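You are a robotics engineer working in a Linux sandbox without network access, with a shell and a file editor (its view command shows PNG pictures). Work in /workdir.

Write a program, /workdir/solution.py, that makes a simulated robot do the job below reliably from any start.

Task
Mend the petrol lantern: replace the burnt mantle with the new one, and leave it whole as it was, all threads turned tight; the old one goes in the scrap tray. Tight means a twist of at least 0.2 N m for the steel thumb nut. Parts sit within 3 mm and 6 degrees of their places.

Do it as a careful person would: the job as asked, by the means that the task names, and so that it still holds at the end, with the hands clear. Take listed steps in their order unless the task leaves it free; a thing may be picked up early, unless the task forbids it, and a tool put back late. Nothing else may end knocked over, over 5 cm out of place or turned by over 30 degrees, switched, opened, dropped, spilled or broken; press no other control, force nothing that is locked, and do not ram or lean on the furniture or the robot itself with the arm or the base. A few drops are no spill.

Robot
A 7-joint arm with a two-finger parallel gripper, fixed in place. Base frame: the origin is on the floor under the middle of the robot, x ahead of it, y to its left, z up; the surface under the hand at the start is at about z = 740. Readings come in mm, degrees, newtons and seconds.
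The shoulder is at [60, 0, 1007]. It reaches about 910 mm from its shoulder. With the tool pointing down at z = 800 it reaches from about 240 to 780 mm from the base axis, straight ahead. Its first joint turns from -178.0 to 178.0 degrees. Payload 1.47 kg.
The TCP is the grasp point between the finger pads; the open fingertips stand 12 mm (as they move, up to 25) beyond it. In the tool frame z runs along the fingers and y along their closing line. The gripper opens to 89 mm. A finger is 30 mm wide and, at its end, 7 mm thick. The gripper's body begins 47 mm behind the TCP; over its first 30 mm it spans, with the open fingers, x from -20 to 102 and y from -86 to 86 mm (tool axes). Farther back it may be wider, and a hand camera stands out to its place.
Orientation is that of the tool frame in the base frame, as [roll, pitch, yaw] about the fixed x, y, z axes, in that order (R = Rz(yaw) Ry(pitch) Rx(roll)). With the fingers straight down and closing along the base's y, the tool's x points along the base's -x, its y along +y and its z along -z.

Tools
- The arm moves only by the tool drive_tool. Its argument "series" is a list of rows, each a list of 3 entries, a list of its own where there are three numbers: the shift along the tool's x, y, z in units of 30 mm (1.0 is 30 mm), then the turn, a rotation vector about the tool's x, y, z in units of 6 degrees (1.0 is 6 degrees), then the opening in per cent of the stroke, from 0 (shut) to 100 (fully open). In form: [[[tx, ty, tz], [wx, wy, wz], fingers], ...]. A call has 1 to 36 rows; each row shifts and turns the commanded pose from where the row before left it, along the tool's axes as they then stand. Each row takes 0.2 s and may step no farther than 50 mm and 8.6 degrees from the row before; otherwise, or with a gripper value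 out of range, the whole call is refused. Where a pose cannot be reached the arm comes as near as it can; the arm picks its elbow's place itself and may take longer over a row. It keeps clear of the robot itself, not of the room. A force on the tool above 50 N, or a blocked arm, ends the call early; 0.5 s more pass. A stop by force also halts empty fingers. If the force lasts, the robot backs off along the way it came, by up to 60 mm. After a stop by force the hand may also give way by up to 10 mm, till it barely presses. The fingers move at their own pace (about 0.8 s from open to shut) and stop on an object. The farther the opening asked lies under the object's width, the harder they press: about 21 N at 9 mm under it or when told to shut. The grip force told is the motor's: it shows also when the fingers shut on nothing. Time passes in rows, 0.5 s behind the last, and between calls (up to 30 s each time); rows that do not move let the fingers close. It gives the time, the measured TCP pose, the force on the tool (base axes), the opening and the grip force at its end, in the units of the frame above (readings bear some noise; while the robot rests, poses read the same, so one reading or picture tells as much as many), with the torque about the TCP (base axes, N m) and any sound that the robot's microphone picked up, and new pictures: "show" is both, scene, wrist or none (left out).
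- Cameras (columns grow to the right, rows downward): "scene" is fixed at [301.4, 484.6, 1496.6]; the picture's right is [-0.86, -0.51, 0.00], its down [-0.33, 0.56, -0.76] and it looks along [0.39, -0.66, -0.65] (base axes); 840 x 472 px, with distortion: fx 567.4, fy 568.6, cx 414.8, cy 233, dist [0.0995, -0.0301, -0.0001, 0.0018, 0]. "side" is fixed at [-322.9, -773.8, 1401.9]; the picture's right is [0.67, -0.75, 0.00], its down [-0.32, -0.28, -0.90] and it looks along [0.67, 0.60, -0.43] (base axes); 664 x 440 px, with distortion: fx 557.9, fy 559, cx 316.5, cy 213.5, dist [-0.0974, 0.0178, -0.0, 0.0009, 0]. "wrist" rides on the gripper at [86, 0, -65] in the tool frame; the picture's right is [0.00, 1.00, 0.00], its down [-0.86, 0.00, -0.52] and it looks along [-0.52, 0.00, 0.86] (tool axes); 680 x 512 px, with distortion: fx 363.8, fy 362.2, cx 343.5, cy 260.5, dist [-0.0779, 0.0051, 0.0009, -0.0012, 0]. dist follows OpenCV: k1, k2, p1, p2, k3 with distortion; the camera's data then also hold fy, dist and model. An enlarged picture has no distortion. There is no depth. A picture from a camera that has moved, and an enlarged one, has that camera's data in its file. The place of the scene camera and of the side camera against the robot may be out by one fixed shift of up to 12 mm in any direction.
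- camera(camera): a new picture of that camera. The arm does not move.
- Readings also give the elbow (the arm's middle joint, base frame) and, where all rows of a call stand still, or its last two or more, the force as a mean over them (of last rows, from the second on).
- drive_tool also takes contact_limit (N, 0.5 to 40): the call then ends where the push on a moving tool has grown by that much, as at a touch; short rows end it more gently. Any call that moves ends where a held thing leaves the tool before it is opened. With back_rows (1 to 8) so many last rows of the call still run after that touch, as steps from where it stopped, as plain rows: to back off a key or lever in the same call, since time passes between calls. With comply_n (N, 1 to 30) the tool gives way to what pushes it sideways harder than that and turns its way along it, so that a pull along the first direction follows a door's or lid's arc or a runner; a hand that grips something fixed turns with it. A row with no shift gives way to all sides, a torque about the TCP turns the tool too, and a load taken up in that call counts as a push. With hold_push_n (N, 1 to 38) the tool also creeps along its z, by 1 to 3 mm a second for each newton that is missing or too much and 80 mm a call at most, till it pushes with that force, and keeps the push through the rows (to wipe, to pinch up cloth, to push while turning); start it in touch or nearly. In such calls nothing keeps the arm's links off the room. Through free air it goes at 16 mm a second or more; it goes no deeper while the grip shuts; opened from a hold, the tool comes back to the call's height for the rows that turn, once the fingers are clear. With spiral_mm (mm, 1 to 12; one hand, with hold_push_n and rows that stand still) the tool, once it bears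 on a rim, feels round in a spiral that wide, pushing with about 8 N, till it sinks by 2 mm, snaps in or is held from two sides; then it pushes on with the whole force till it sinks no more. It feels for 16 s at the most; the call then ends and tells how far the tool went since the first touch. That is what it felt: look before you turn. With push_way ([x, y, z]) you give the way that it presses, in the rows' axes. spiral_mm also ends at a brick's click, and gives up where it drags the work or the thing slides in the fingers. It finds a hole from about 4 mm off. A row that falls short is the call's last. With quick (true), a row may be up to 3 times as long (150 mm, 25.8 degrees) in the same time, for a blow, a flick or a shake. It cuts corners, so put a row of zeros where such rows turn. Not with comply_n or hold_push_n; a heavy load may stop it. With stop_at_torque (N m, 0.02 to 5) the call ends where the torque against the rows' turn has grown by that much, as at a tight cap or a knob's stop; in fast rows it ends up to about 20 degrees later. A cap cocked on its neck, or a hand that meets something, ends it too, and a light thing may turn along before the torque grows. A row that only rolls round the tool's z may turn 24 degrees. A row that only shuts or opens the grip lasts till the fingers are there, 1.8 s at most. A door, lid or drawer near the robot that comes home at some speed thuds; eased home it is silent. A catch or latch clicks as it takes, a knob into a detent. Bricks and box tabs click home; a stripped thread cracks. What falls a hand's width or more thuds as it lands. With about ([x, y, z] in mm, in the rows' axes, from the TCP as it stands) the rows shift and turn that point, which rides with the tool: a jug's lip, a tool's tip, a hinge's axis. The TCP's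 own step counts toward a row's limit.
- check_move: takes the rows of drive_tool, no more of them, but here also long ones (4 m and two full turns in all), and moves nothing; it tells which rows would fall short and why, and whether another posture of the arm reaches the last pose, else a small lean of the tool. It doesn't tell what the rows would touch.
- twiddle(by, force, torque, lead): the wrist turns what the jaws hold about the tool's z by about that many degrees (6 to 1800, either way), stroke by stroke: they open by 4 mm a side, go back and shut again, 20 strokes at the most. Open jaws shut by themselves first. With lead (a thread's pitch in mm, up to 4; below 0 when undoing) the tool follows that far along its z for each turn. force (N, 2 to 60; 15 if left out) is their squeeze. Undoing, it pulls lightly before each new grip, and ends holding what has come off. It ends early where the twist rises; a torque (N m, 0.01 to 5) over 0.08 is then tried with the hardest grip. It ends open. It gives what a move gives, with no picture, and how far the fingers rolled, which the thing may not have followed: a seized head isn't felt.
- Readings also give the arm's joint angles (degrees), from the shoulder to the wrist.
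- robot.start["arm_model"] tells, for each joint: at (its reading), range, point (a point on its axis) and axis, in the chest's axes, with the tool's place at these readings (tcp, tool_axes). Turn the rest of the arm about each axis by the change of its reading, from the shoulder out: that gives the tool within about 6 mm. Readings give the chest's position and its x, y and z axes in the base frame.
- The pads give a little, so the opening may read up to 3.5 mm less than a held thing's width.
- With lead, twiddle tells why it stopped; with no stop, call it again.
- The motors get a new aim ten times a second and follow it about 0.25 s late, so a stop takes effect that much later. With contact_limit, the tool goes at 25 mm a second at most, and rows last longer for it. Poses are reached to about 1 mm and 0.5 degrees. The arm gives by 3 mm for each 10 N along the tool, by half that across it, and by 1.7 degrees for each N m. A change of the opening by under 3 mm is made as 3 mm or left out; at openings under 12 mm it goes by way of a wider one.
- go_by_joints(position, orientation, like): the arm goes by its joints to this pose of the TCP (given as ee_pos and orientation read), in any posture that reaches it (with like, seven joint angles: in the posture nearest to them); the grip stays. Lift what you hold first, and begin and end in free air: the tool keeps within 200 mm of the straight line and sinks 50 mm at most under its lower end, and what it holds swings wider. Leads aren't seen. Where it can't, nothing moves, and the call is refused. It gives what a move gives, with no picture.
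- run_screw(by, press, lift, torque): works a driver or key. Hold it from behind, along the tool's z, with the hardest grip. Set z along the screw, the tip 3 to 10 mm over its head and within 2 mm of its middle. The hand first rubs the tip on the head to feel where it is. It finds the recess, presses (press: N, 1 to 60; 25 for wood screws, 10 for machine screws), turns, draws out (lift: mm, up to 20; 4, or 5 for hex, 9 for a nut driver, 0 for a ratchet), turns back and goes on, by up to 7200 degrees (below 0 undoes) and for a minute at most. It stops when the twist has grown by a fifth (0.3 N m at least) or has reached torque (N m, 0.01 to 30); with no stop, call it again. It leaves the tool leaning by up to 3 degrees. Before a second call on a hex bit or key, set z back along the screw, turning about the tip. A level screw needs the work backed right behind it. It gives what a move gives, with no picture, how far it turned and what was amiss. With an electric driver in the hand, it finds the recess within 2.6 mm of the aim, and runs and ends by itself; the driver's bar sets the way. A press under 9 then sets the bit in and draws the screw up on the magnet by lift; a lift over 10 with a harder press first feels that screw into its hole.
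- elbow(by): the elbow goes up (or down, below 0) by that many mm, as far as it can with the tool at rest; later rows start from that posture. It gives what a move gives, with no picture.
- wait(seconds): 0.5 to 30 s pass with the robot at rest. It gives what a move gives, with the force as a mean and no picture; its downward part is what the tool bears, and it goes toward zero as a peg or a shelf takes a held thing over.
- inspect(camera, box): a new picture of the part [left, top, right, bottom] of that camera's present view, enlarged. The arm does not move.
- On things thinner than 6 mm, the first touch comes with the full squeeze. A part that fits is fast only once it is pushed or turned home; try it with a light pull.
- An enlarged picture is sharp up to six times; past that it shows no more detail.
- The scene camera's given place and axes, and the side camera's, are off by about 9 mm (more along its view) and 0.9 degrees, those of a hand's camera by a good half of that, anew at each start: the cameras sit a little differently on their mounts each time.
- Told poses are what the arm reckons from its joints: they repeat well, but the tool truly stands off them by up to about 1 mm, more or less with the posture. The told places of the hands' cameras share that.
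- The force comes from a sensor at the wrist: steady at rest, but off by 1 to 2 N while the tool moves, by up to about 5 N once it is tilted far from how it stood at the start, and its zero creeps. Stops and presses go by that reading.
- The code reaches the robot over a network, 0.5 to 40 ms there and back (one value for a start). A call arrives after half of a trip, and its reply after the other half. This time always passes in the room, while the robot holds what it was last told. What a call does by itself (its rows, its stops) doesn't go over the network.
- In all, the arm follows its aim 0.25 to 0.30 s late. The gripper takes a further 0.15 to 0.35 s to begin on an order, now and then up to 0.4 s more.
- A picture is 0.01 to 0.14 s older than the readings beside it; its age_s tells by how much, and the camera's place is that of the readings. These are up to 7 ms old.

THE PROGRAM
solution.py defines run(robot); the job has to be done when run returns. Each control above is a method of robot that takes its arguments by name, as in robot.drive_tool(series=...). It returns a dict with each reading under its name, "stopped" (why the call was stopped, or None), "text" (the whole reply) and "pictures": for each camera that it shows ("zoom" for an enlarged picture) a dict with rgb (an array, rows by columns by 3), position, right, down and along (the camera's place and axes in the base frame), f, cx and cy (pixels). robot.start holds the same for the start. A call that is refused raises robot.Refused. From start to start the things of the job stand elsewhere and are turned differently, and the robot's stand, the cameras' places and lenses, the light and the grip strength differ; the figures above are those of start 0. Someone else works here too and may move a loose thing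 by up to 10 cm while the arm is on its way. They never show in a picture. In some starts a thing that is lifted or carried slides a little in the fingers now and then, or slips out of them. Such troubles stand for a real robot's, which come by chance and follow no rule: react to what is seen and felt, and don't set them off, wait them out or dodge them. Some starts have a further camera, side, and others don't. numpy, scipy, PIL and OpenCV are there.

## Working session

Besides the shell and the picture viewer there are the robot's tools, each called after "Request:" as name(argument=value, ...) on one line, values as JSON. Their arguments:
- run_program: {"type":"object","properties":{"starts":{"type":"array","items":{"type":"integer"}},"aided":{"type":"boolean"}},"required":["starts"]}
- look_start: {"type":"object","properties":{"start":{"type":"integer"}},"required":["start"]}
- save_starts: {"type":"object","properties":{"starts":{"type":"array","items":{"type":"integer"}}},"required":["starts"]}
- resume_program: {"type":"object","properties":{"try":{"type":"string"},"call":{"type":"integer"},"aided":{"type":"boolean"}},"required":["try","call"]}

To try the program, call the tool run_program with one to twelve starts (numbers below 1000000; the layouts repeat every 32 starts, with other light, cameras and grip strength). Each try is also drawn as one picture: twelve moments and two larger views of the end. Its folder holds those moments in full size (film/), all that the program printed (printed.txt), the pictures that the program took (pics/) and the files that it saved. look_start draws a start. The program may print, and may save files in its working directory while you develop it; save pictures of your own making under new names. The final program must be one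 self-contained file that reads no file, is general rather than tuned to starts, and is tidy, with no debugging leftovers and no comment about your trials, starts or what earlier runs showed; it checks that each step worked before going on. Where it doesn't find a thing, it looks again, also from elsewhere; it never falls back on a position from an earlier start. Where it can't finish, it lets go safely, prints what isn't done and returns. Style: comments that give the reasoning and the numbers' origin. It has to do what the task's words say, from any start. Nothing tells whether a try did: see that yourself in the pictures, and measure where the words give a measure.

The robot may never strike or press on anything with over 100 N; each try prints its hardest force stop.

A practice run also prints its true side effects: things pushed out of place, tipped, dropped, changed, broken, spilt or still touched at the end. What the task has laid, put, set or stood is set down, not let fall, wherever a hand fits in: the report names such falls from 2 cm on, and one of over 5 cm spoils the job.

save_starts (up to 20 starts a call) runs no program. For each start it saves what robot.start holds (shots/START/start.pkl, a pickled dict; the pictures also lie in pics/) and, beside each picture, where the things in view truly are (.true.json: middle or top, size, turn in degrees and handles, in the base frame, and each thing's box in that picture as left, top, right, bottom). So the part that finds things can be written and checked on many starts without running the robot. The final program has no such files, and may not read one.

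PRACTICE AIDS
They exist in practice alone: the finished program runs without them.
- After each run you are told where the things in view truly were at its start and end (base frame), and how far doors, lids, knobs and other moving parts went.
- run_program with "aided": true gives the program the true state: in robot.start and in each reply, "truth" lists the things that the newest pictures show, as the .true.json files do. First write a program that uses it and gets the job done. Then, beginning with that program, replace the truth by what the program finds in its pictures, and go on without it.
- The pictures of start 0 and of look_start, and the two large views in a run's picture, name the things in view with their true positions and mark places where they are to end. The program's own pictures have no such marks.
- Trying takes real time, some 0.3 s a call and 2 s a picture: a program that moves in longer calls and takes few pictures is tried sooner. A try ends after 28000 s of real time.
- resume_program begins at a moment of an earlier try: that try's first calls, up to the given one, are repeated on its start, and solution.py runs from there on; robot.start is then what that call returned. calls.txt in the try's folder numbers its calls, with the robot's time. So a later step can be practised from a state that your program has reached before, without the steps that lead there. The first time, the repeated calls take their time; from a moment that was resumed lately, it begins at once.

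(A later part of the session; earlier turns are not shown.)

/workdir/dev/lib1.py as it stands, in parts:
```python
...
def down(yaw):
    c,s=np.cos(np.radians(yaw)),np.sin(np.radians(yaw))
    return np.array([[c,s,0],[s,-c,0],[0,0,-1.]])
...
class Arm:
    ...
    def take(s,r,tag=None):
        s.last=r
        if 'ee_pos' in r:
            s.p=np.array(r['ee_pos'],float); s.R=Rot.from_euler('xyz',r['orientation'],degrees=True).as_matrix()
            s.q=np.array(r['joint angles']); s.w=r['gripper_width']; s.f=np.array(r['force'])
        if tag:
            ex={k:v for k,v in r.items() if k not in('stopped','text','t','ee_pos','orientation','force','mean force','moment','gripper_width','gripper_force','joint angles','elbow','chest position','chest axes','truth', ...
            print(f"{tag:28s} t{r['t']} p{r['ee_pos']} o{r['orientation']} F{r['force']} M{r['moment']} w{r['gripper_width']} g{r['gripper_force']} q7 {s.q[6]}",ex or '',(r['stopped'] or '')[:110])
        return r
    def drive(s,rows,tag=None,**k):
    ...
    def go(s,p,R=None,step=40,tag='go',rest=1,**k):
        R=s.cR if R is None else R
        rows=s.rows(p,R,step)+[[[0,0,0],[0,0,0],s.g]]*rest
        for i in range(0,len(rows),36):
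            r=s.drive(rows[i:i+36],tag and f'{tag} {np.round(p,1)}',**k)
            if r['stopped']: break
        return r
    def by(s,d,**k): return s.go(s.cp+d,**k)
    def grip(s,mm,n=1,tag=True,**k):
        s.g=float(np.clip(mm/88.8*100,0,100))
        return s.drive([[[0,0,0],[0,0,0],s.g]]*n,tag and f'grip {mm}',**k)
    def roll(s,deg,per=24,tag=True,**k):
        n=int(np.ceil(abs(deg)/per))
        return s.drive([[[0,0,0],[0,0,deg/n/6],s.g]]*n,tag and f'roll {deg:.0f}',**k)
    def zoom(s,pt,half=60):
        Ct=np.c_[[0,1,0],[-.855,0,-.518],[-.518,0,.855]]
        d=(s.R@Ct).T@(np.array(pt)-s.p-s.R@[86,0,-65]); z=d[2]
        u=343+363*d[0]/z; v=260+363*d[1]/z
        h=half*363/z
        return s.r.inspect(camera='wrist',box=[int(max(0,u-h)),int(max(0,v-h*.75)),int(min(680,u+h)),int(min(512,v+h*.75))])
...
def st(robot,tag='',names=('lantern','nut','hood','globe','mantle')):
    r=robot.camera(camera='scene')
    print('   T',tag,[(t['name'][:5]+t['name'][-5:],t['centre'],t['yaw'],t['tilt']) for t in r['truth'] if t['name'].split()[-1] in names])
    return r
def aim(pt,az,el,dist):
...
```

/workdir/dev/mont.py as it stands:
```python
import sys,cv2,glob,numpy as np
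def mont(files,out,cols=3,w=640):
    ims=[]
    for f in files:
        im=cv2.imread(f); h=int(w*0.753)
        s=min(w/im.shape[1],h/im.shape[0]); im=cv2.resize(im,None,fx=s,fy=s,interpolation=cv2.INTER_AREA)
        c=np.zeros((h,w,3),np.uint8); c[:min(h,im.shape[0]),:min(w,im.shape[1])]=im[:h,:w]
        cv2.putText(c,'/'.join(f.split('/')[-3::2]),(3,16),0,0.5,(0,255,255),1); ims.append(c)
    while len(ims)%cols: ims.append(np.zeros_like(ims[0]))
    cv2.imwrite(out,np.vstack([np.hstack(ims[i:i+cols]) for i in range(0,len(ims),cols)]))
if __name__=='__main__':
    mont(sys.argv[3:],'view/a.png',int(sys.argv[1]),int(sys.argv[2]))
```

```bash
cd /workdir; R=$(ls -d runs/* | tail -1); cat $R/printed.txt; python3 dev/mont.py 4 490 $R/pics/*zoom.png; tail -4 $R/calls.txt
```

```text
go [ 607.3 -216.6 1006.9]    t152.6 p[608.1, -216.2, 1006.7] o[179.5, 0.1, 141.1] F[-0.3, 0.0, -0.8] M[-0.01, -0.03, 0.01] w24.0 g20.5 q7 -159.5  
roll 120                     t154.2 p[608.2, -216.4, 1006.2] o[-179.8, -0.6, 21.5] F[0.0, 0.2, -0.6] M[-0.04, 0.01, 0.0] w24.0 g20.5 q7 -43.9  
go [ 607.7 -216.6 1007. ]    t158.1 p[606.9, -216.2, 1006.5] o[-179.9, -0.2, -98.6] F[-0.2, 0.0, -0.7] M[0.0, -0.02, 0.01] w24.0 g20.9 q7 72.7  
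go [ 500 -250 1020]          t159.6 p[499.5, -249.8, 1019.7] o[-180.0, -0.2, -99.1] F[-0.3, 0.0, -0.4] M[0.0, -0.04, 0.01] w24.0 g20.8 q7 68.0  
go [ 480 -250  790]          t161.6 p[479.4, -250.1, 789.9] o[-179.9, -0.2, -99.1] F[-0.2, 0.2, -0.5] M[-0.03, -0.02, 0.01] w24.0 g20.8 q7 60.7  
go [ 480 -250  765]          t164.6 p[480.0, -249.6, 774.8] o[-179.9, -0.2, -99.1] F[-0.1, -0.1, 0.1] M[0.05, 0.01, 0.01] w24.0 g21.2 q7 59.8 {'stopped in row 12': "the force on the tool changed by as much as was asked; the commanded pose now lies on the row's line, as far along as the tool got"} stopped in row 12: the force on the tool changed by as much as was asked; the commanded pose now lies on the r
grip 40                      t166.0 p[480.1, -249.6, 774.8] o[-179.9, -0.2, -99.1] F[0.0, -0.2, -0.2] M[0.03, 0.01, 0.01] w39.6 g0.1 q7 59.8  
go [ 480.  -250.   814.8]    t166.9 p[479.3, -249.8, 815.1] o[-179.9, -0.2, -99.0] F[-0.1, 0.1, -0.5] M[-0.01, 0.0, 0.0] w39.6 g0.1 q7 61.9  
   T  [('red pntern', [616.0, -164.0, 843.0], -99.0, 0), ('new mantle', [424.0, -348.0, 763.0], -147.0, 0), ('glassglobe', [617.0, -164.0, 886.0], -99.0, 0), ('lante hood', [616.0, -164.0, 953.0], -99.0, 0), ('steelb nut', [624.0, -112.0, 941.0], -99.0, 0), ('steelb nut', [480.0, -250.0, 749.0], -83.0, 0), ('burntantle', [616.0, -164.0, 882.0], -99.0, 0)]
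go [ 480 -250 1020]          t169.0 p[479.6, -249.5, 1020.0] o[-179.9, -0.2, -99.0] F[-0.1, 0.2, -0.3] M[-0.03, -0.01, 0.0] w39.6 g0.0 q7 67.8  
go [ 624.1 -111.5 1017.5]    t170.9 p[623.6, -110.8, 1017.1] o[-180.0, -0.1, -99.0] F[-0.2, 0.0, 0.1] M[-0.01, -0.02, 0.01] w39.6 g0.0 q7 84.8  
grip 34                      t172.1 p[623.5, -110.7, 1017.3] o[-180.0, -0.1, -99.0] F[-0.3, 0.0, -0.2] M[-0.01, -0.03, 0.01] w33.6 g0.0 q7 84.8  
roll 70                      t173.2 p[623.3, -111.0, 1018.0] o[180.0, 0.0, -169.0] F[-0.2, 0.0, -0.1] M[0.01, -0.03, 0.01] w33.6 g0.1 q7 152.7  
go [ 624.1 -111.5  967.5]    t176.0 p[623.4, -111.0, 967.4] o[180.0, -0.1, -168.7] F[0.0, 0.0, 0.2] M[0.0, 0.01, 0.01] w33.6 g0.1 q7 152.0  
grip 0                       t177.4 p[623.2, -111.9, 967.4] o[-179.9, 0.0, -168.8] F[1.0, -2.2, -0.1] M[-0.01, 0.02, -0.03] w24.4 g20.5 q7 152.0  
roll -3                      t178.1 p[623.3, -111.9, 967.4] o[-179.8, -0.1, -166.6] F[-0.6, -2.8, 0.2] M[-0.04, -0.05, -0.16] w24.8 g20.3 q7 150.0  
roll -3                      t178.9 p[623.4, -111.8, 967.4] o[-179.6, -0.2, -163.4] F[-0.5, -2.8, 0.3] M[-0.09, -0.05, -0.15] w24.8 g21.2 q7 147.0  
roll -3                      t179.7 p[622.9, -112.1, 967.3] o[-179.8, 0.0, -160.2] F[-0.4, -2.8, 0.6] M[-0.08, 0.02, -0.11] w24.8 g21.5 q7 143.8  
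roll -3                      t180.4 p[623.0, -112.0, 967.3] o[-179.7, 0.0, -157.2] F[0.1, -2.6, 0.2] M[-0.06, -0.03, -0.09] w24.8 g21.2 q7 140.9  
roll -3                      t181.2 p[623.4, -112.0, 967.3] o[179.9, -0.2, -154.2] F[0.0, -3.2, 0.2] M[-0.01, 0.01, -0.07] w24.8 g20.0 q7 137.9  
roll -3                      t182.0 p[623.2, -112.0, 967.3] o[-179.9, -0.2, -151.0] F[0.9, -3.3, 0.1] M[-0.05, -0.03, -0.04] w24.8 g20.9 q7 134.9  
roll -3                      t182.7 p[623.5, -111.9, 967.3] o[-179.7, -0.2, -148.0] F[0.1, -3.3, 0.4] M[-0.08, 0.01, 0.03] w24.4 g20.7 q7 132.1  
roll -3                      t183.5 p[623.2, -112.2, 967.3] o[179.9, -0.2, -145.1] F[-0.5, -2.7, 0.2] M[-0.1, -0.07, 0.0] w24.4 g20.6 q7 129.1  
roll -276                    t186.5 p[623.6, -111.3, 968.3] o[-180.0, 0.4, 131.0] F[1.4, -2.3, 0.1] M[-0.04, -0.13, -0.02] w24.4 g20.6 q7 -138.3  
roll -300                    t196.1 p[623.5, -111.6, 969.3] o[179.8, 0.3, 131.6] F[1.7, -1.9, 0.7] M[-0.06, 0.02, -0.02] w24.4 g20.1 q7 -139.2  
roll -300                    t205.7 p[623.2, -111.1, 970.4] o[179.9, 0.2, 131.3] F[-0.4, -1.2, 2.4] M[-0.01, 0.04, -0.02] w24.0 g21.0 q7 -139.0  
roll -300                    t215.8 p[623.5, -111.3, 970.9] o[-180.0, 0.1, 131.3] F[1.5, -2.4, 2.2] M[-0.01, -0.03, -0.02] w24.0 g20.8 q7 -139.1  
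roll -300                    t225.4 p[623.5, -111.2, 971.6] o[179.9, 0.1, 131.1] F[-0.3, -0.8, 2.2] M[0.01, 0.0, 0.01] w24.0 g21.0 q7 -138.5  
roll -300                    t235.3 p[623.7, -111.6, 972.3] o[179.9, 0.2, 131.3] F[1.5, -1.8, 2.0] M[-0.04, -0.01, -0.02] w24.0 g20.6 q7 -138.9  
roll -300                    t245.1 p[623.2, -111.2, 973.1] o[179.8, 0.1, 131.3] F[-0.7, -0.8, 2.3] M[0.02, 0.01, -0.01] w24.0 g20.7 q7 -139.2  
go [ 624.1 -111.5  975.5]    t247.0 p[623.2, -111.2, 973.1] o[179.8, 0.0, 131.2] F[-0.3, 0.0, 0.0] M[-0.04, 0.0, 0.03] w24.0 g21.0 q7 -139.0 {'stopped in row 7': "the force on the tool changed by as much as was asked; the commanded pose now lies on the row's line, as far along as the tool got"} stopped in row 7: the force on the tool changed by as much as was asked; the commanded pose now lies on the ro
roll -300                    t257.2 p[623.2, -110.8, 974.1] o[179.8, 0.1, 131.2] F[-0.2, 0.1, 1.7] M[-0.04, -0.01, 0.01] w24.0 g20.5 q7 -139.1  
go [ 624.1 -111.5  976.9]    t259.1 p[623.1, -111.0, 976.9] o[179.8, 0.1, 131.1] F[-0.1, 0.3, -0.6] M[-0.04, 0.0, 0.01] w24.0 g20.8 q7 -139.0  
go [ 624.1 -111.5 1006.9]    t261.1 p[623.0, -111.2, 1007.0] o[179.8, 0.1, 131.1] F[0.1, 0.2, -0.3] M[-0.03, 0.02, 0.01] w24.0 g20.8 q7 -139.2  
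roll 230                     t263.7 p[623.3, -111.5, 1007.0] o[-179.8, 0.2, -98.9] F[0.0, 0.1, 0.0] M[0.0, 0.02, 0.01] w24.0 g20.9 q7 84.5  
go [ 480 -190 1020]          t265.5 p[478.9, -189.9, 1018.9] o[-179.8, 0.2, -98.7] F[-0.3, 0.3, -0.4] M[-0.04, -0.04, 0.01] w24.0 g20.9 q7 75.2  
go [ 480 -190  790]          t267.4 p[479.7, -190.1, 789.8] o[-179.8, 0.2, -98.7] F[-0.2, 0.4, -0.2] M[-0.06, -0.01, 0.02] w24.0 g20.9 q7 67.9  
go [ 480 -190  765]          t270.2 p[479.9, -189.9, 776.2] o[-179.8, 0.2, -98.7] F[-0.4, 0.0, 1.1] M[0.0, -0.02, 0.01] w24.0 g20.6 q7 67.0 {'stopped in row 11': "the force on the tool changed by as much as was asked; the commanded pose now lies on the row's line, as far along as the tool got"} stopped in row 11: the force on the tool changed by as much as was asked; the commanded pose now lies on the r
grip 60                      t271.6 p[479.9, -189.9, 776.1] o[-179.8, 0.2, -98.7] F[-0.3, -0.1, 0.4] M[0.01, -0.03, 0.02] w60.4 g0.0 q7 67.0  
go [ 480.  -190.   816.2]    t272.6 p[479.8, -189.4, 816.5] o[-179.8, 0.2, -98.7] F[-0.2, 0.1, 0.2] M[-0.02, -0.02, 0.0] w60.4 g0.1 q7 69.5  
   T  [('red pntern', [616.0, -164.0, 843.0], -98.0, 0), ('new mantle', [424.0, -348.0, 763.0], -147.0, 0), ('glassglobe', [616.0, -163.0, 886.0], -98.0, 0), ('lante hood', [615.0, -163.0, 953.0], -98.0, 0), ('steelb nut', [480.0, -189.0, 749.0], -114.0, 0), ('steelb nut', [480.0, -250.0, 749.0], -83.0, 0), ('burntantle', [616.0, -163.0, 882.0], -98.0, 0)]
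go [ 480 -190 1030]          t274.6 p[479.0, -189.9, 1029.9] o[-179.8, 0.2, -98.7] F[-0.2, 0.1, 0.2] M[-0.02, -0.02, 0.01] w60.4 g0.0 q7 75.2  
go [ 615.9 -164.  1030. ]    t276.2 p[614.2, -163.9, 1029.8] o[-179.9, 0.2, -98.7] F[0.0, 0.1, -0.4] M[-0.02, 0.02, 0.01] w60.4 g0.0 q7 78.5  
go [ 615.9 -164.   981. ]    t279.0 p[614.9, -163.4, 981.2] o[-179.8, 0.2, -98.7] F[-0.3, 0.0, 0.4] M[0.0, -0.03, 0.01] w60.4 g0.1 q7 78.2  
grip 0                       t280.7 p[614.8, -163.4, 981.4] o[-179.9, 0.2, -98.7] F[-0.1, 0.2, 0.4] M[-0.04, 0.02, 0.0] w41.6 g20.7 q7 78.3  
go [ 615.9 -164.  1011. ]    t283.4 p[614.9, -163.7, 1011.5] o[-179.8, 0.2, -98.7] F[-0.3, 0.2, -1.1] M[-0.04, -0.03, 0.0] w41.6 g20.6 q7 78.5  
wait                         t285.0 p[614.9, -163.7, 1011.4] o[-179.9, 0.2, -98.7] F[-0.1, 0.1, -0.7] M[-0.02, 0.01, 0.0] w41.6 g20.7 q7 78.5  
   T  [('red pntern', [616.0, -164.0, 843.0], -98.0, 0), ('new mantle', [424.0, -348.0, 763.0], -147.0, 0), ('glassglobe', [616.0, -163.0, 886.0], -98.0, 0), ('lante hood', [615.0, -163.0, 983.0], -98.0, 0), ('steelb nut', [480.0, -189.0, 749.0], -114.0, 0), ('steelb nut', [480.0, -250.0, 749.0], -83.0, 0), ('burntantle', [616.0, -163.0, 882.0], -98.0, 0)]
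go [ 450  -70 1030]          t286.8 p[448.5, -69.9, 1030.1] o[-179.9, 0.2, -98.7] F[0.0, -0.1, -1.0] M[0.01, 0.01, 0.01] w41.6 g20.7 q7 91.4  
go [450 -70 810]             t288.8 p[449.2, -69.8, 809.6] o[-179.8, 0.2, -98.7] F[-0.1, 0.0, -0.8] M[-0.01, 0.0, 0.01] w41.6 g20.5 q7 87.5  
go [450 -70 780]             t292.3 p[449.7, -69.9, 792.5] o[-179.9, 0.2, -98.7] F[-0.3, 0.1, 0.4] M[-0.02, -0.02, 0.0] w41.6 g21.0 q7 86.6 {'stopped in row 15': "the force on the tool changed by as much as was asked; the commanded pose now lies on the row's line, as far along as the tool got"} stopped in row 15: the force on the tool changed by as much as was asked; the commanded pose now lies on the r
grip 80                      t293.9 p[449.7, -69.9, 792.5] o[-179.9, 0.2, -98.7] F[-0.3, 0.0, 0.5] M[-0.01, -0.04, 0.01] w79.6 g0.1 q7 86.6  
go [450.  -70.  852.5]       t295.0 p[448.9, -70.0, 852.2] o[-179.8, 0.2, -98.7] F[-0.2, 0.1, 0.0] M[-0.02, -0.02, 0.01] w79.6 g0.1 q7 89.2  
go [ 450  -70 1030]          t296.8 p[448.6, -69.8, 1030.6] o[-179.8, 0.2, -98.7] F[-0.4, 0.1, 0.2] M[-0.02, -0.05, 0.01] w79.6 g0.0 q7 91.1  
go [ 615.9 -164.  1000. ]    t298.6 p[615.1, -164.3, 999.8] o[-179.9, 0.2, -98.8] F[-0.4, 0.3, 0.3] M[-0.05, -0.04, 0.02] w79.6 g0.0 q7 78.7  
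go [ 615.9 -164.   925. ]    t302.4 p[615.0, -163.6, 925.0] o[-179.9, 0.2, -98.7] F[-0.2, 0.1, 0.7] M[-0.02, -0.02, 0.02] w79.6 g0.1 q7 78.0  
grip 52                      t304.4 p[614.9, -163.6, 925.0] o[-179.8, 0.2, -98.7] F[-0.1, 0.0, 0.5] M[0.01, 0.0, 0.02] w58.0 g20.8 q7 78.0  
go [ 615.9 -164.   945. ]    t306.5 p[615.2, -163.8, 945.4] o[-179.8, 0.2, -98.7] F[0.0, 0.1, -0.8] M[-0.01, 0.02, 0.01] w58.0 g20.6 q7 78.2  
wait                         t308.1 p[615.2, -163.7, 945.3] o[-179.9, 0.2, -98.7] F[-0.1, 0.3, -0.7] M[-0.05, 0.0, 0.01] w58.0 g20.6 q7 78.2  
   T  [('red pntern', [616.0, -164.0, 843.0], -98.0, 0), ('new mantle', [424.0, -348.0, 763.0], -147.0, 0), ('glassglobe', [616.0, -162.0, 906.0], -98.0, 0), ('lante hood', [450.0, -70.0, 764.0], -98.0, 0), ('steelb nut', [480.0, -189.0, 749.0], -114.0, 0), ('steelb nut', [480.0, -250.0, 749.0], -83.0, 0), ('burntantle', [616.0, -163.0, 882.0], -98.0, 0)]
go [ 615.9 -164.  1035. ]    t310.1 p[614.8, -164.0, 1035.4] o[-179.9, 0.2, -98.7] F[0.0, 0.2, -0.5] M[-0.03, 0.01, 0.01] w58.0 g20.5 q7 78.8  
go [ 400 -160 1030]          t312.1 p[399.6, -160.4, 1029.6] o[-179.9, 0.2, -98.7] F[0.0, 0.0, -0.9] M[0.0, 0.01, 0.01] w58.0 g20.2 q7 78.8  
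go [ 400 -160  840]          t313.8 p[398.8, -160.4, 839.6] o[-179.9, 0.2, -98.7] F[-0.2, -0.1, -0.6] M[0.01, -0.02, 0.02] w58.0 g20.2 q7 75.3  
go [ 400 -160  810]          t317.7 p[400.2, -160.7, 819.9] o[-179.9, 0.2, -98.7] F[-0.3, 0.3, 0.4] M[-0.02, -0.04, 0.02] w58.0 g20.4 q7 74.1 {'stopped in row 16': "the force on the tool changed by as much as was asked; the commanded pose now lies on the row's line, as far along as the tool got"} stopped in row 16: the force on the tool changed by as much as was asked; the commanded pose now lies on the r
grip 89                      t318.8 p[400.2, -160.7, 820.0] o[-179.9, 0.2, -98.7] F[-0.2, 0.0, 0.5] M[0.0, -0.02, 0.02] w88.8 g0.1 q7 74.1  
go [ 400.  -160.   879.9]    t320.0 p[399.7, -160.3, 880.4] o[-179.8, 0.2, -98.7] F[-0.4, 0.1, 0.3] M[-0.01, -0.04, 0.01] w88.8 g0.1 q7 76.9  
go [ 400 -160 1030]          t321.6 p[399.2, -160.6, 1030.6] o[-179.8, 0.2, -98.7] F[-0.4, 0.4, 0.3] M[-0.06, -0.03, 0.01] w88.8 g0.1 q7 78.2  
go [ 615.9 -164.  1000. ]    t323.6 p[615.2, -163.7, 1000.5] o[-179.9, 0.2, -98.8] F[-0.4, -0.1, 0.2] M[0.01, -0.05, 0.01] w88.8 g0.0 q7 79.2  
   T  [('red pntern', [616.0, -164.0, 843.0], -98.0, 0), ('new mantle', [424.0, -348.0, 763.0], -147.0, 0), ('glassglobe', [401.0, -159.0, 781.0], -98.0, 0), ('lante hood', [450.0, -70.0, 764.0], -98.0, 0), ('steelb nut', [480.0, -189.0, 749.0], -114.0, 0), ('steelb nut', [480.0, -250.0, 749.0], -83.0, 0), ('burntantle', [616.0, -163.0, 882.0], -98.0, 0)]
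159 321.6 s drive_tool
160 323.6 s drive_tool
161 323.6 s inspect
162 323.6 s camera
```

View /workdir/view/a.png

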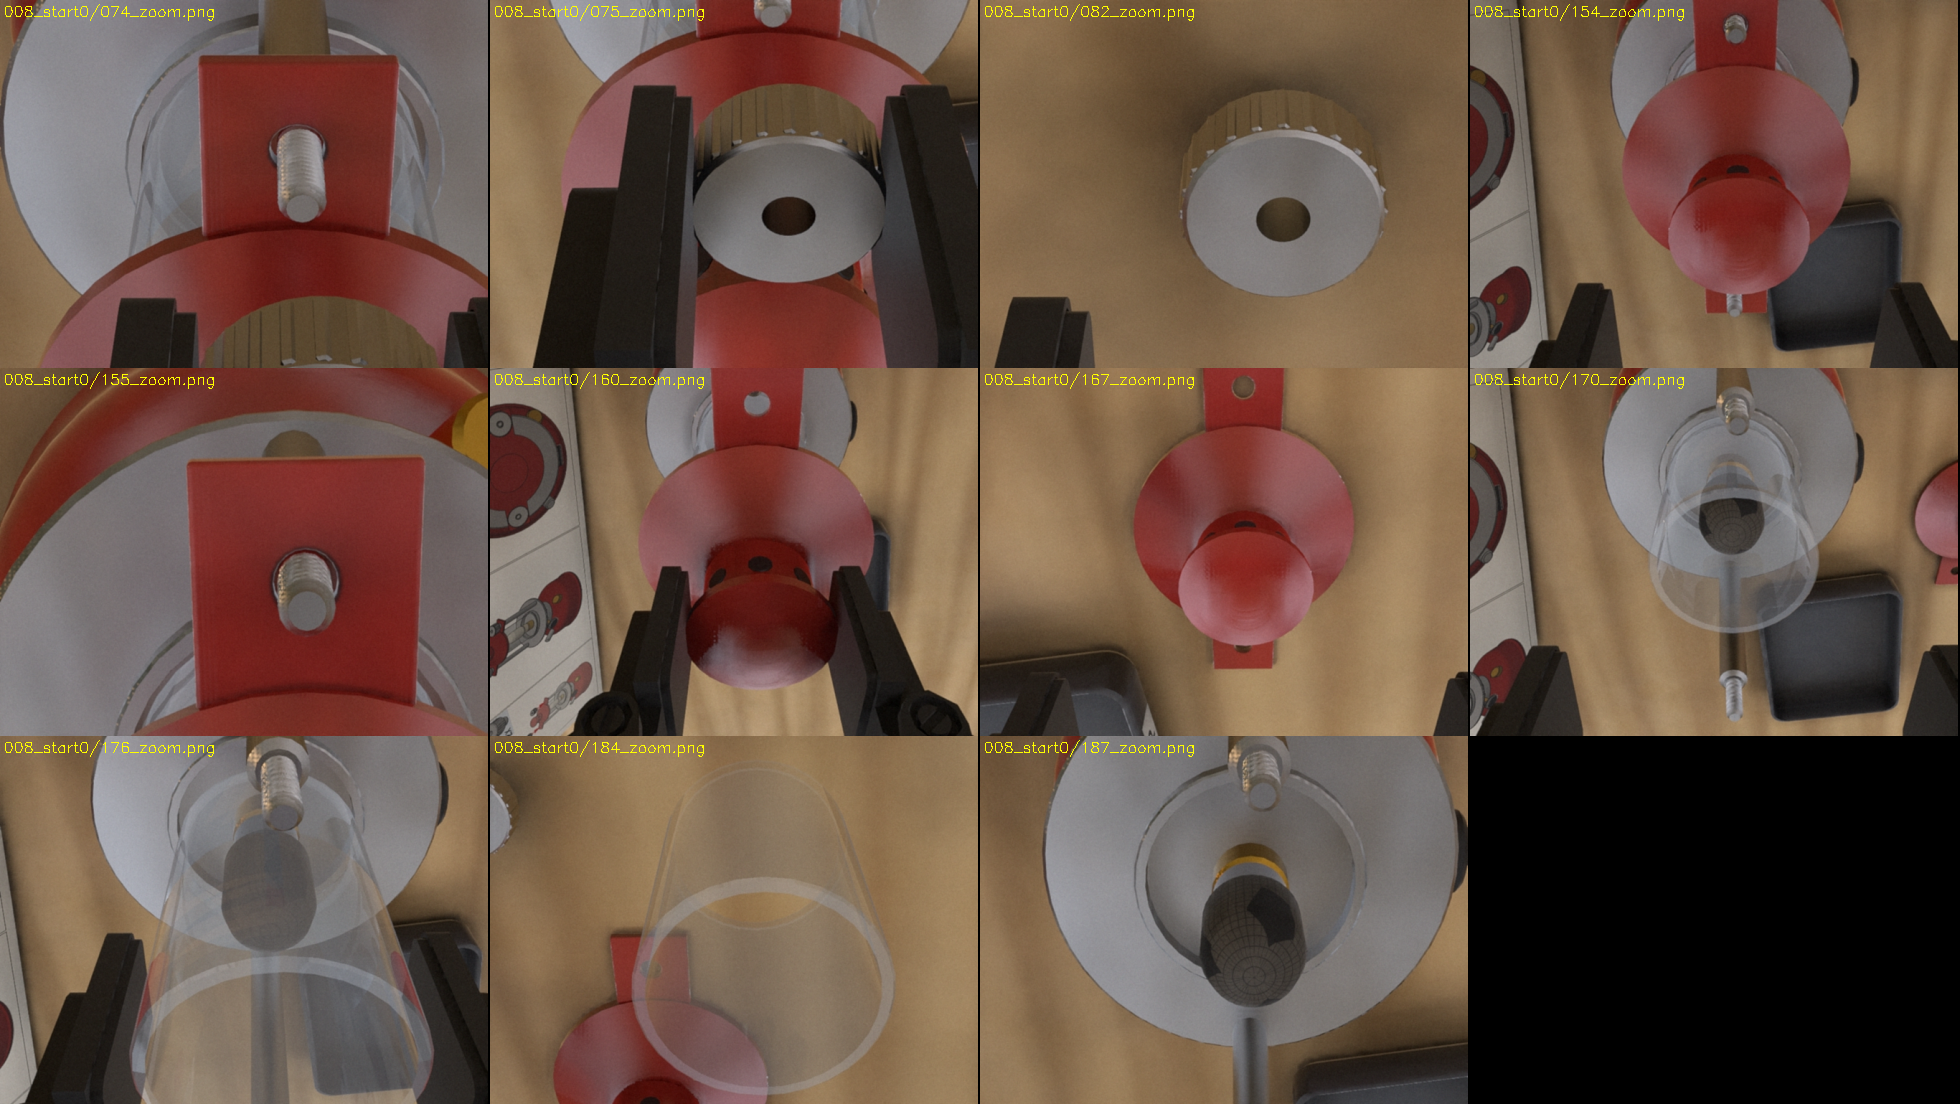

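```bash
cd /workdir; python3 - <<'EOF'
s=open('dev/lib1.py').read()
s=s.replace("""and not k.startswith('joints allow')}""","""and not k.startswith(('joints allow','stopped'))}""").replace("(r['stopped'] or '')[:110]","(r['stopped'] or '')[:60]")
open('dev/lib1.py','w').write(s)
EOF
cat > dev/e6.py <<'EOF'
def run(robot):
    a=Arm(robot)
    c=np.array([616,-163.4,0])
    a.grip(45,tag=None); a.go(c+[0,0,905],down(-98.5),step=10,contact_limit=5)
    a.grip(22)
    a.zoom(c+[0,0,885],35)
    for k in range(5): a.by([0,0,2],step=1)
    a.by([0,0,25],step=3); st(robot,names=('mantle','lantern'))
    a.by([0,0,90],tag=None); a.go([560,40,1030],tag=None); a.go([560,40,810],tag=None); a.go([560,40,780],step=1.5,contact_limit=2)
    a.grip(45); a.by([0,0,60],tag=None); a.zoom([560,40,760],70)
    a.go([560,40,1030],tag=None); a.go(c+[0,0,1000],tag=None); a.zoom(c+[0,0,865],25)
    a.go(c+[0,0,920],tag=None); a.zoom(c+[0,0,865],25)
    a.go(c+[0,0,1050],tag=None); 
    p,R=aim(c+[0,0,865],171,15,230)
    a.go(p+[0,0,100],R,tag=None); a.go(p,R); a.zoom(c+[0,0,865],25); a.go(p+[0,0,100],R,tag=None)
    m=np.array([424,-348,0.])
    a.go(m+[0,0,1000],down(-99),tag=None); a.go(m+[0,0,850],tag=None); a.zoom(m+[0,0,765],35)
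    a.go(m+[0,0,786],step=10,contact_limit=4); a.grip(22); a.zoom(m+[0,0,765],35); a.by([0,0,30],step=10); a.zoom(m+[0,0,795],35)
    st(robot,names=('mantle',))
    a.go(m+[0,0,1030],tag=None); a.go(c+[0,0,1030],tag=None); a.go(c+[0,0,940]);  a.zoom(c+[0,0,890],45)
    a.go(c+[0,0,900],step=1.5,contact_limit=3); st(robot,names=('mantle','lantern'))
EOF
cat dev/lib1.py dev/e6.py > solution.py
```

```text
(no output)
```

Request:
resume_program(try="008_start0", call=160, aided=true)

```text
start 0: the program ran to its end; ended at 389 s after 43 calls; force stops 0; side effects: lamp mantle is still touched; picture: runs/009_start0/film.png
truly, at the start (base frame, mm): red petrol lantern middle [616.0, -164.0, 843.0], turned -99.0 degrees; new mantle middle [424.0, -348.0, 763.0], turned -147.0 degrees; glass globe middle [616.0, -164.0, 886.0], turned -99.0 degrees; lantern hood middle [616.0, -164.0, 953.0], turned -99.0 degrees; steel thumb nut middle [624.0, -111.0, 941.0], turned -99.0 degrees; steel thumb nut middle [608.0, -216.0, 941.0], turned -99.0 degrees; burnt mantle middle [616.0, -164.0, 882.0], turned -99.0 degrees; lamp scrap top [560.0, 40.0, 744.0], turned -90.0 degrees
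truly, at the end (base frame, mm): red petrol lantern middle [616.0, -164.0, 843.0], turned -98.0 degrees; new mantle middle [616.0, -164.0, 901.0], turned -147.0 degrees; glass globe middle [400.0, -159.0, 781.0], turned -98.0 degrees; lantern hood middle [450.0, -69.0, 764.0], turned -98.0 degrees; steel thumb nut middle [480.0, -189.0, 749.0], turned -114.0 degrees; steel thumb nut middle [480.0, -250.0, 749.0], turned -83.0 degrees; burnt mantle middle [561.0, 39.0, 767.0], turned -95.0 degrees; lamp scrap top [560.0, 40.0, 744.0], turned -90.0 degrees; scrap tray middle [560.0, 40.0, 754.0], turned -90.0 degrees; mantle block middle [520.0, -360.0, 756.0], turned -90.0 degrees; lantern leaflet middle [892.0, -39.0, 873.0], turned -105.0 degrees
[615.9, -163.6, 907.4] o[179.8, -0.1, -98.7] F[-0.3, 0.1, 0.3] M[-0.02, -0.03, 0.01] w25.6 g5.8 q7 78.7  
go [ 616.  -163.4  909. ]    t337.6 p[615.7, -163.7, 909.5] o[179.8, -0.1, -98.7] F[-0.4, 0.0, 0.2] M[0.0, -0.05, 0.01] w25.6 g6.0 q7 78.7  
go [ 616.  -163.4  911. ]    t338.8 p[616.0, -164.5, 911.5] o[179.8, -0.1, -98.7] F[-0.3, 0.1, 0.1] M[-0.02, -0.02, 0.01] w25.6 g6.2 q7 78.6  
go [ 616.  -163.4  913. ]    t340.0 p[616.0, -164.4, 913.5] o[179.9, -0.1, -98.7] F[-0.3, 0.1, 0.1] M[-0.01, -0.04, 0.01] w25.6 g6.1 q7 78.6  
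go [ 616.  -163.4  915. ]    t341.2 p[616.4, -164.0, 915.5] o[179.8, -0.1, -98.7] F[-0.8, 0.2, 0.2] M[-0.06, -0.01, 0.01] w25.6 g5.3 q7 78.7  
go [ 616.  -163.4  940. ]    t343.7 p[616.2, -163.4, 940.5] o[179.9, -0.1, -98.7] F[0.1, 0.4, 0.0] M[-0.06, 0.03, 0.01] w25.6 g6.3 q7 79.0  
   T  [('red pntern', [616.0, -164.0, 843.0], -98.0, 0), ('new mantle', [424.0, -348.0, 763.0], -147.0, 0), ('burntantle', [616.0, -163.0, 917.0], -98.0, 0)]
go [560  40 780]             t352.9 p[561.2, 39.0, 790.2] o[179.8, -0.1, -98.7] F[-0.4, 0.0, 0.8] M[0.0, -0.03, 0.02] w25.6 g5.9 q7 101.3  stopped in row 15: the force on the tool changed by as much 
grip 45                      t354.2 p[561.2, 39.0, 790.2] o[179.8, -0.1, -98.7] F[-0.1, 0.0, 0.2] M[-0.01, -0.01, 0.02] w45.2 g0.1 q7 101.3  
go [ 502.3 -145.4  937.1]    t367.1 p[502.7, -145.5, 936.5] o[179.7, 43.8, 170.8] F[-0.2, 0.3, 0.7] M[-0.02, 0.06, -0.01] w45.2 g0.1 q7 135.5  
go [ 424. -348.  786.]       t376.7 p[423.2, -347.7, 787.1] o[-179.9, 0.1, -99.2] F[-0.2, 0.4, 0.6] M[-0.06, -0.01, 0.02] w45.2 g0.0 q7 42.9  
grip 22                      t378.5 p[423.2, -347.7, 787.2] o[-179.9, 0.1, -99.2] F[-0.2, 0.2, 0.4] M[-0.03, -0.02, 0.02] w25.6 g20.3 q7 42.9  
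go [ 424. -348.  816.]       t379.9 p[423.2, -347.7, 816.9] o[-179.9, 0.1, -99.2] F[0.0, 0.2, 0.0] M[-0.03, 0.02, 0.02] w25.6 g19.8 q7 44.9  
   T  [('new mantle', [423.0, -348.0, 793.0], -147.0, 0), ('burntantle', [561.0, 39.0, 767.0], -95.0, 0)]
go [ 616.  -163.4  940. ]    t385.5 p[616.1, -164.6, 940.7] o[-179.9, 0.1, -99.2] F[-0.1, 0.2, 0.2] M[-0.04, -0.01, 0.02] w25.6 g20.0 q7 76.1  
go [ 616.  -163.4  900. ]    t388.8 p[616.2, -164.2, 925.5] o[-179.9, 0.1, -99.2] F[-0.3, 0.2, 0.3] M[-0.03, -0.04, 0.01] w25.6 g20.3 q7 75.9  stopped in row 13: the force on the tool changed by as much 
   T  [('red pntern', [616.0, -164.0, 843.0], -98.0, 0), ('new mantle', [616.0, -164.0, 901.0], -147.0, 1), ('burntantle', [561.0, 39.0, 767.0], -95.0, 0)]
```

```bash
cd /workdir; R=$(ls -d runs/* | tail -1); head -12 $R/printed.txt; python3 dev/mont.py 3 600 $R/pics/*zoom.png; tail -2 $R/calls.txt
```

```text
go [ 616.  -163.4  905. ]    t329.7 p[615.8, -163.7, 905.2] o[179.8, -0.1, -98.7] F[-0.2, -0.2, 0.5] M[0.03, -0.01, 0.02] w45.2 g0.1 q7 78.6  
grip 22                      t335.3 p[615.8, -163.7, 905.4] o[179.8, -0.1, -98.7] F[-0.1, 0.0, 0.5] M[0.0, 0.0, 0.01] w25.6 g5.8 q7 78.6  
go [ 616.  -163.4  907. ]    t336.5 p[615.9, -163.6, 907.4] o[179.8, -0.1, -98.7] F[-0.3, 0.1, 0.3] M[-0.02, -0.03, 0.01] w25.6 g5.8 q7 78.7  
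go [ 616.  -163.4  909. ]    t337.6 p[615.7, -163.7, 909.5] o[179.8, -0.1, -98.7] F[-0.4, 0.0, 0.2] M[0.0, -0.05, 0.01] w25.6 g6.0 q7 78.7  
go [ 616.  -163.4  911. ]    t338.8 p[616.0, -164.5, 911.5] o[179.8, -0.1, -98.7] F[-0.3, 0.1, 0.1] M[-0.02, -0.02, 0.01] w25.6 g6.2 q7 78.6  
go [ 616.  -163.4  913. ]    t340.0 p[616.0, -164.4, 913.5] o[179.9, -0.1, -98.7] F[-0.3, 0.1, 0.1] M[-0.01, -0.04, 0.01] w25.6 g6.1 q7 78.6  
go [ 616.  -163.4  915. ]    t341.2 p[616.4, -164.0, 915.5] o[179.8, -0.1, -98.7] F[-0.8, 0.2, 0.2] M[-0.06, -0.01, 0.01] w25.6 g5.3 q7 78.7  
go [ 616.  -163.4  940. ]    t343.7 p[616.2, -163.4, 940.5] o[179.9, -0.1, -98.7] F[0.1, 0.4, 0.0] M[-0.06, 0.03, 0.01] w25.6 g6.3 q7 79.0  
   T  [('red pntern', [616.0, -164.0, 843.0], -98.0, 0), ('new mantle', [424.0, -348.0, 763.0], -147.0, 0), ('burntantle', [616.0, -163.0, 917.0], -98.0, 0)]
go [560  40 780]             t352.9 p[561.2, 39.0, 790.2] o[179.8, -0.1, -98.7] F[-0.4, 0.0, 0.8] M[0.0, -0.03, 0.02] w25.6 g5.9 q7 101.3  stopped in row 15: the force on the tool changed by as much 
grip 45                      t354.2 p[561.2, 39.0, 790.2] o[179.8, -0.1, -98.7] F[-0.1, 0.0, 0.2] M[-0.01, -0.01, 0.02] w45.2 g0.1 q7 101.3  
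go [ 502.3 -145.4  937.1]    t367.1 p[502.7, -145.5, 936.5] o[179.7, 43.8, 170.8] F[-0.2, 0.3, 0.7] M[-0.02, 0.06, -0.01] w45.2 g0.1 q7 135.5  
202 388.8 s drive_tool
203 388.8 s camera
```

View /workdir/view/a.png

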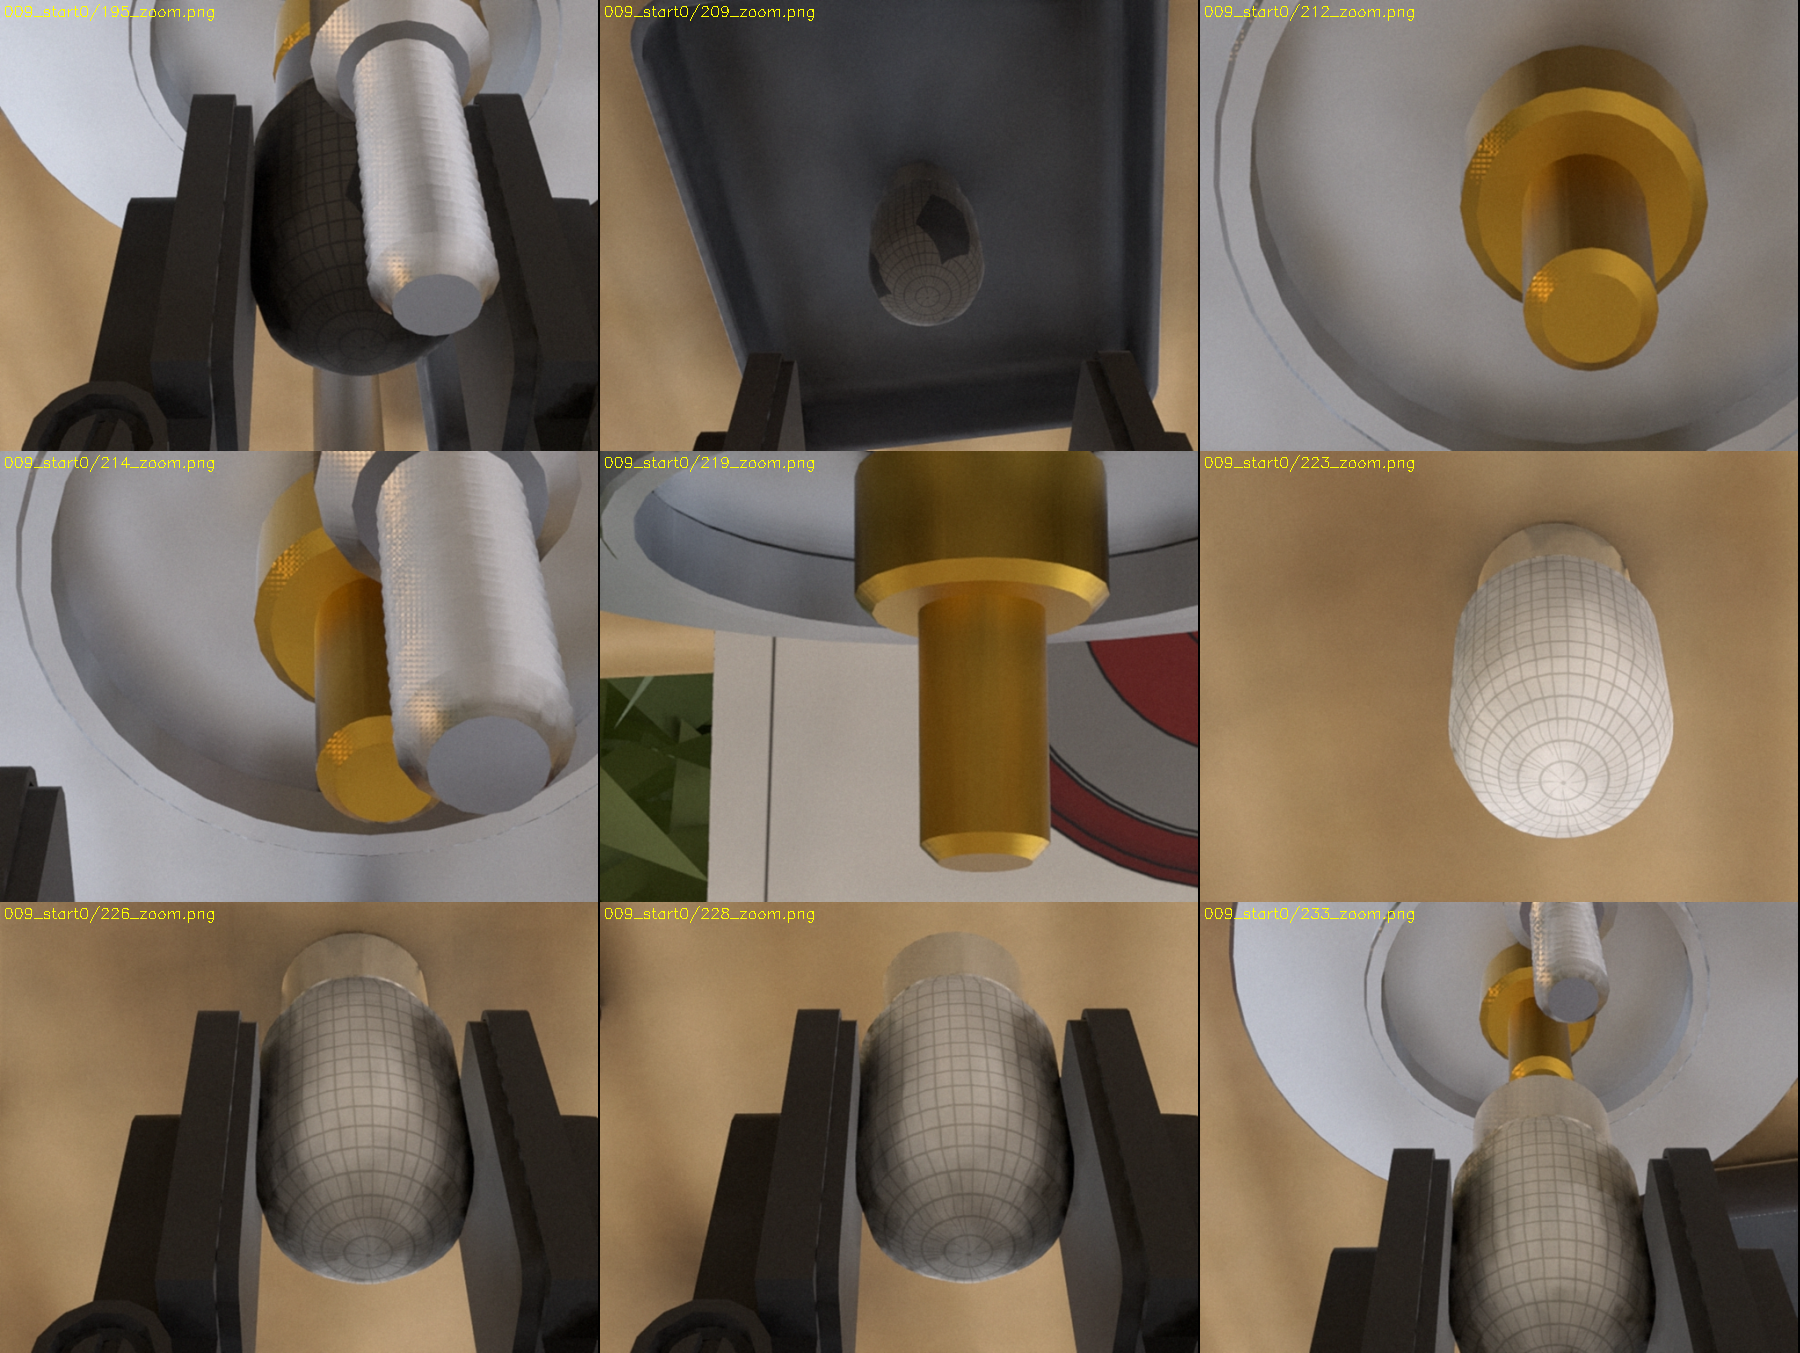

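```bash
cd /workdir; cat > dev/e7.py <<'EOF'
def run(robot):
    a=Arm(robot); a.g=22/88.8*100
    c=np.array([616,-163.4,0]); N=('lantern','mantle')
    a.go(np.r_[a.cp[:2],895],step=1.5,contact_limit=8); st(robot,names=N)
    if a.p[2]>912:
        a.drive([[[0,0,0],[0,0,0],a.g]]*5,'spiral',hold_push_n=6,spiral_mm=3); print(a.last['text'].split('\n')[-1]); st(robot,names=N)
        a.go(np.r_[a.cp[:2],895],step=1.5,contact_limit=4); st(robot,names=N)
    a.grip(45,tag=None); a.go(c+[0,0,1030],down(-98.3),tag=None)
    g=np.array([400.3,-159.3,0]); a.grip(80,tag=None); a.go(g+[0,0,1030],tag=None); a.go(g+[0,0,860],tag=None); a.go(g+[0,0,820],step=10,tag=None); a.grip(0)
    a.go(g+[0,0,1035],tag=None); a.go(c+[0,0,1035],tag=None); a.go(c+[0,0,945],step=10); a.zoom(c+[0,0,870],60)
    a.go(c+[0,0,915],step=1.5,contact_limit=4); a.grip(80,tag=None); st(robot,names=('globe',))
    a.go(c+[0,0,1030],tag=None)
    h=np.array([450,-69.4,0]); a.grip(60,tag=None); a.go(h+[0,0,1030],tag=None); a.go(h+[0,0,830],tag=None); a.go(h+[0,0,792],step=10,tag=None); a.grip(0)
    a.go(h+[0,0,1030],tag=None); a.go(c+[0,0,1030],tag=None); a.go(c+[0,0,1005],step=10); a.zoom(c+[0,0,950],80); st(robot,names=('hood','lantern'))
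    a.go(c+[0,0,975],step=1.5,contact_limit=5); a.grip(60,tag=None); st(robot,names=('hood','lantern'))
    a.go(c+[0,0,1030],tag=None)
    n=np.array([480,-249.8,0]); s=np.array([608.2,-215.9,0])
    a.grip(40,tag=None); a.go(n+[0,0,1030],tag=None); a.go(n+[0,0,810],tag=None); a.go(n+[0,0,775.5],step=10,tag=None); a.grip(0)
    a.go(n+[0,0,1020],tag=None); a.go(s+[0,0,1020],tag=None); a.roll(-225); a.go(s+[0,0,986],step=10); st(robot,names=('nut','lantern'))
    a.go(s+[0,0,965],step=1,contact_limit=4); st(robot,names=('nut',))
    for k in range(10):
        a.by([0,0,-1.0],rest=0,tag=None)
        r=a.roll(300,per=24 if k<6 else 8.4,stop_at_torque=0.15); st(robot,names=('nut',))
        if r['stopped']: break
        a.grip(34,tag=None); a.roll(-300,tag=None); a.grip(0,tag=None)
    for j in range(14): a.roll(3)
    st(robot,names=('nut','lantern'))
    a.grip(36); a.by([0,0,40],tag=None)
EOF
cat dev/lib1.py dev/e7.py > solution.py
```

```text
(no output)
```

Request:
resume_program(try="009_start0", call=202, aided=true)

```text
start 0: the program ran to its end; ended at 547 s after 105 calls; force stops 0; side effects: none; picture: runs/010_start0/film.png
truly, at the start (base frame, mm): red petrol lantern middle [616.0, -164.0, 843.0], turned -99.0 degrees; new mantle middle [424.0, -348.0, 763.0], turned -147.0 degrees; glass globe middle [616.0, -164.0, 886.0], turned -99.0 degrees; lantern hood middle [616.0, -164.0, 953.0], turned -99.0 degrees; steel thumb nut middle [624.0, -111.0, 941.0], turned -99.0 degrees; steel thumb nut middle [608.0, -216.0, 941.0], turned -99.0 degrees; burnt mantle middle [616.0, -164.0, 882.0], turned -99.0 degrees; lamp scrap top [560.0, 40.0, 744.0], turned -90.0 degrees
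truly, at the end (base frame, mm): red petrol lantern middle [616.0, -164.0, 843.0], turned -98.0 degrees; new mantle middle [617.0, -164.0, 882.0], turned -141.0 degrees; glass globe middle [616.0, -163.0, 886.0], turned -98.0 degrees; lantern hood middle [616.0, -163.0, 953.0], turned -99.0 degrees; steel thumb nut middle [480.0, -189.0, 749.0], turned -114.0 degrees; steel thumb nut middle [608.0, -216.0, 941.0], turned 134.0 degrees; burnt mantle middle [561.0, 39.0, 767.0], turned -98.0 degrees; lamp scrap top [560.0, 40.0, 744.0], turned -90.0 degrees; mantle block middle [520.0, -360.0, 756.0], turned -90.0 degrees; scrap tray middle [560.0, 40.0, 754.0], turned -90.0 degrees; lantern leaflet middle [892.0, -39.0, 873.0], turned -105.0 degrees
 1.3] M[-0.09, 0.0, -0.1] w24.0 g20.9 q7 -83.0  stopped in row 10: the torque grew by the amount asked; the 
   T  [('steelb nut', [480.0, -189.0, 749.0], -114.0, 0), ('steelb nut', [608.0, -216.0, 941.0], 137.0, 0)]
roll 3                       t535.0 p[608.3, -215.7, 970.2] o[179.8, 0.1, 59.7] F[0.6, 0.1, 0.6] M[-0.04, 0.0, 0.2] w24.4 g20.9 q7 -80.8  
roll 3                       t535.8 p[608.3, -215.7, 970.2] o[179.8, 0.2, 56.6] F[0.1, 0.1, 0.6] M[-0.06, -0.03, 0.24] w24.4 g20.2 q7 -77.8  
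roll 3                       t536.5 p[608.5, -215.7, 970.4] o[179.8, 0.2, 53.7] F[0.2, 0.2, 0.5] M[-0.07, -0.02, 0.2] w24.8 g20.9 q7 -74.9  
roll 3                       t537.3 p[608.6, -215.7, 970.4] o[179.8, 0.2, 50.6] F[0.3, 0.3, 0.5] M[-0.09, -0.04, 0.17] w24.8 g20.8 q7 -71.9  
roll 3                       t538.0 p[608.5, -215.9, 970.4] o[179.8, 0.2, 47.4] F[-0.1, 0.2, 0.9] M[-0.05, 0.0, 0.14] w24.8 g21.4 q7 -68.9  
roll 3                       t538.8 p[608.4, -216.0, 970.4] o[179.8, 0.2, 44.4] F[-0.5, -0.1, 0.8] M[-0.02, -0.04, 0.12] w24.8 g20.7 q7 -66.0  
roll 3                       t539.6 p[608.5, -215.9, 970.4] o[179.8, 0.2, 41.4] F[0.2, 0.1, 0.6] M[-0.06, 0.0, 0.08] w24.8 g20.3 q7 -63.0  
roll 3                       t540.3 p[608.7, -215.8, 970.4] o[179.8, 0.2, 38.6] F[0.4, 0.1, 0.7] M[-0.03, 0.06, 0.08] w24.8 g21.5 q7 -60.3  
roll 3                       t541.1 p[608.7, -215.8, 970.4] o[179.8, 0.2, 35.2] F[0.3, 0.1, 0.4] M[-0.08, -0.02, 0.04] w24.4 g20.8 q7 -57.1  
roll 3                       t541.9 p[608.6, -215.9, 970.4] o[179.8, 0.2, 32.5] F[-0.2, 0.3, 0.7] M[-0.05, 0.04, 0.06] w24.4 g21.2 q7 -54.5  
roll 3                       t542.6 p[608.6, -216.0, 970.4] o[179.8, 0.1, 29.3] F[-0.1, 0.1, 0.7] M[-0.03, -0.03, 0.12] w24.0 g21.4 q7 -51.5  
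roll 3                       t543.4 p[608.7, -216.0, 970.4] o[179.8, 0.1, 26.6] F[0.4, -0.1, 0.5] M[-0.04, 0.03, 0.22] w24.4 g20.5 q7 -48.9  
roll 3                       t544.2 p[608.9, -215.9, 970.4] o[179.8, 0.1, 23.6] F[0.5, -0.2, 0.7] M[-0.05, 0.04, 0.18] w24.8 g21.4 q7 -46.0  
roll 3                       t544.9 p[608.3, -216.2, 970.4] o[179.8, 0.1, 20.5] F[0.2, 0.3, 0.6] M[-0.01, -0.04, 0.16] w24.8 g20.6 q7 -43.1  
   T  [('red pntern', [616.0, -164.0, 843.0], -98.0, 0), ('steelb nut', [480.0, -189.0, 749.0], -114.0, 0), ('steelb nut', [608.0, -216.0, 941.0], 135.0, 0)]
grip 36                      t546.1 p[608.3, -216.2, 970.3] o[179.8, 0.1, 20.0] F[-0.2, 0.3, 0.6] M[-0.04, -0.02, 0.02] w36.0 g0.0 q7 -42.5
```

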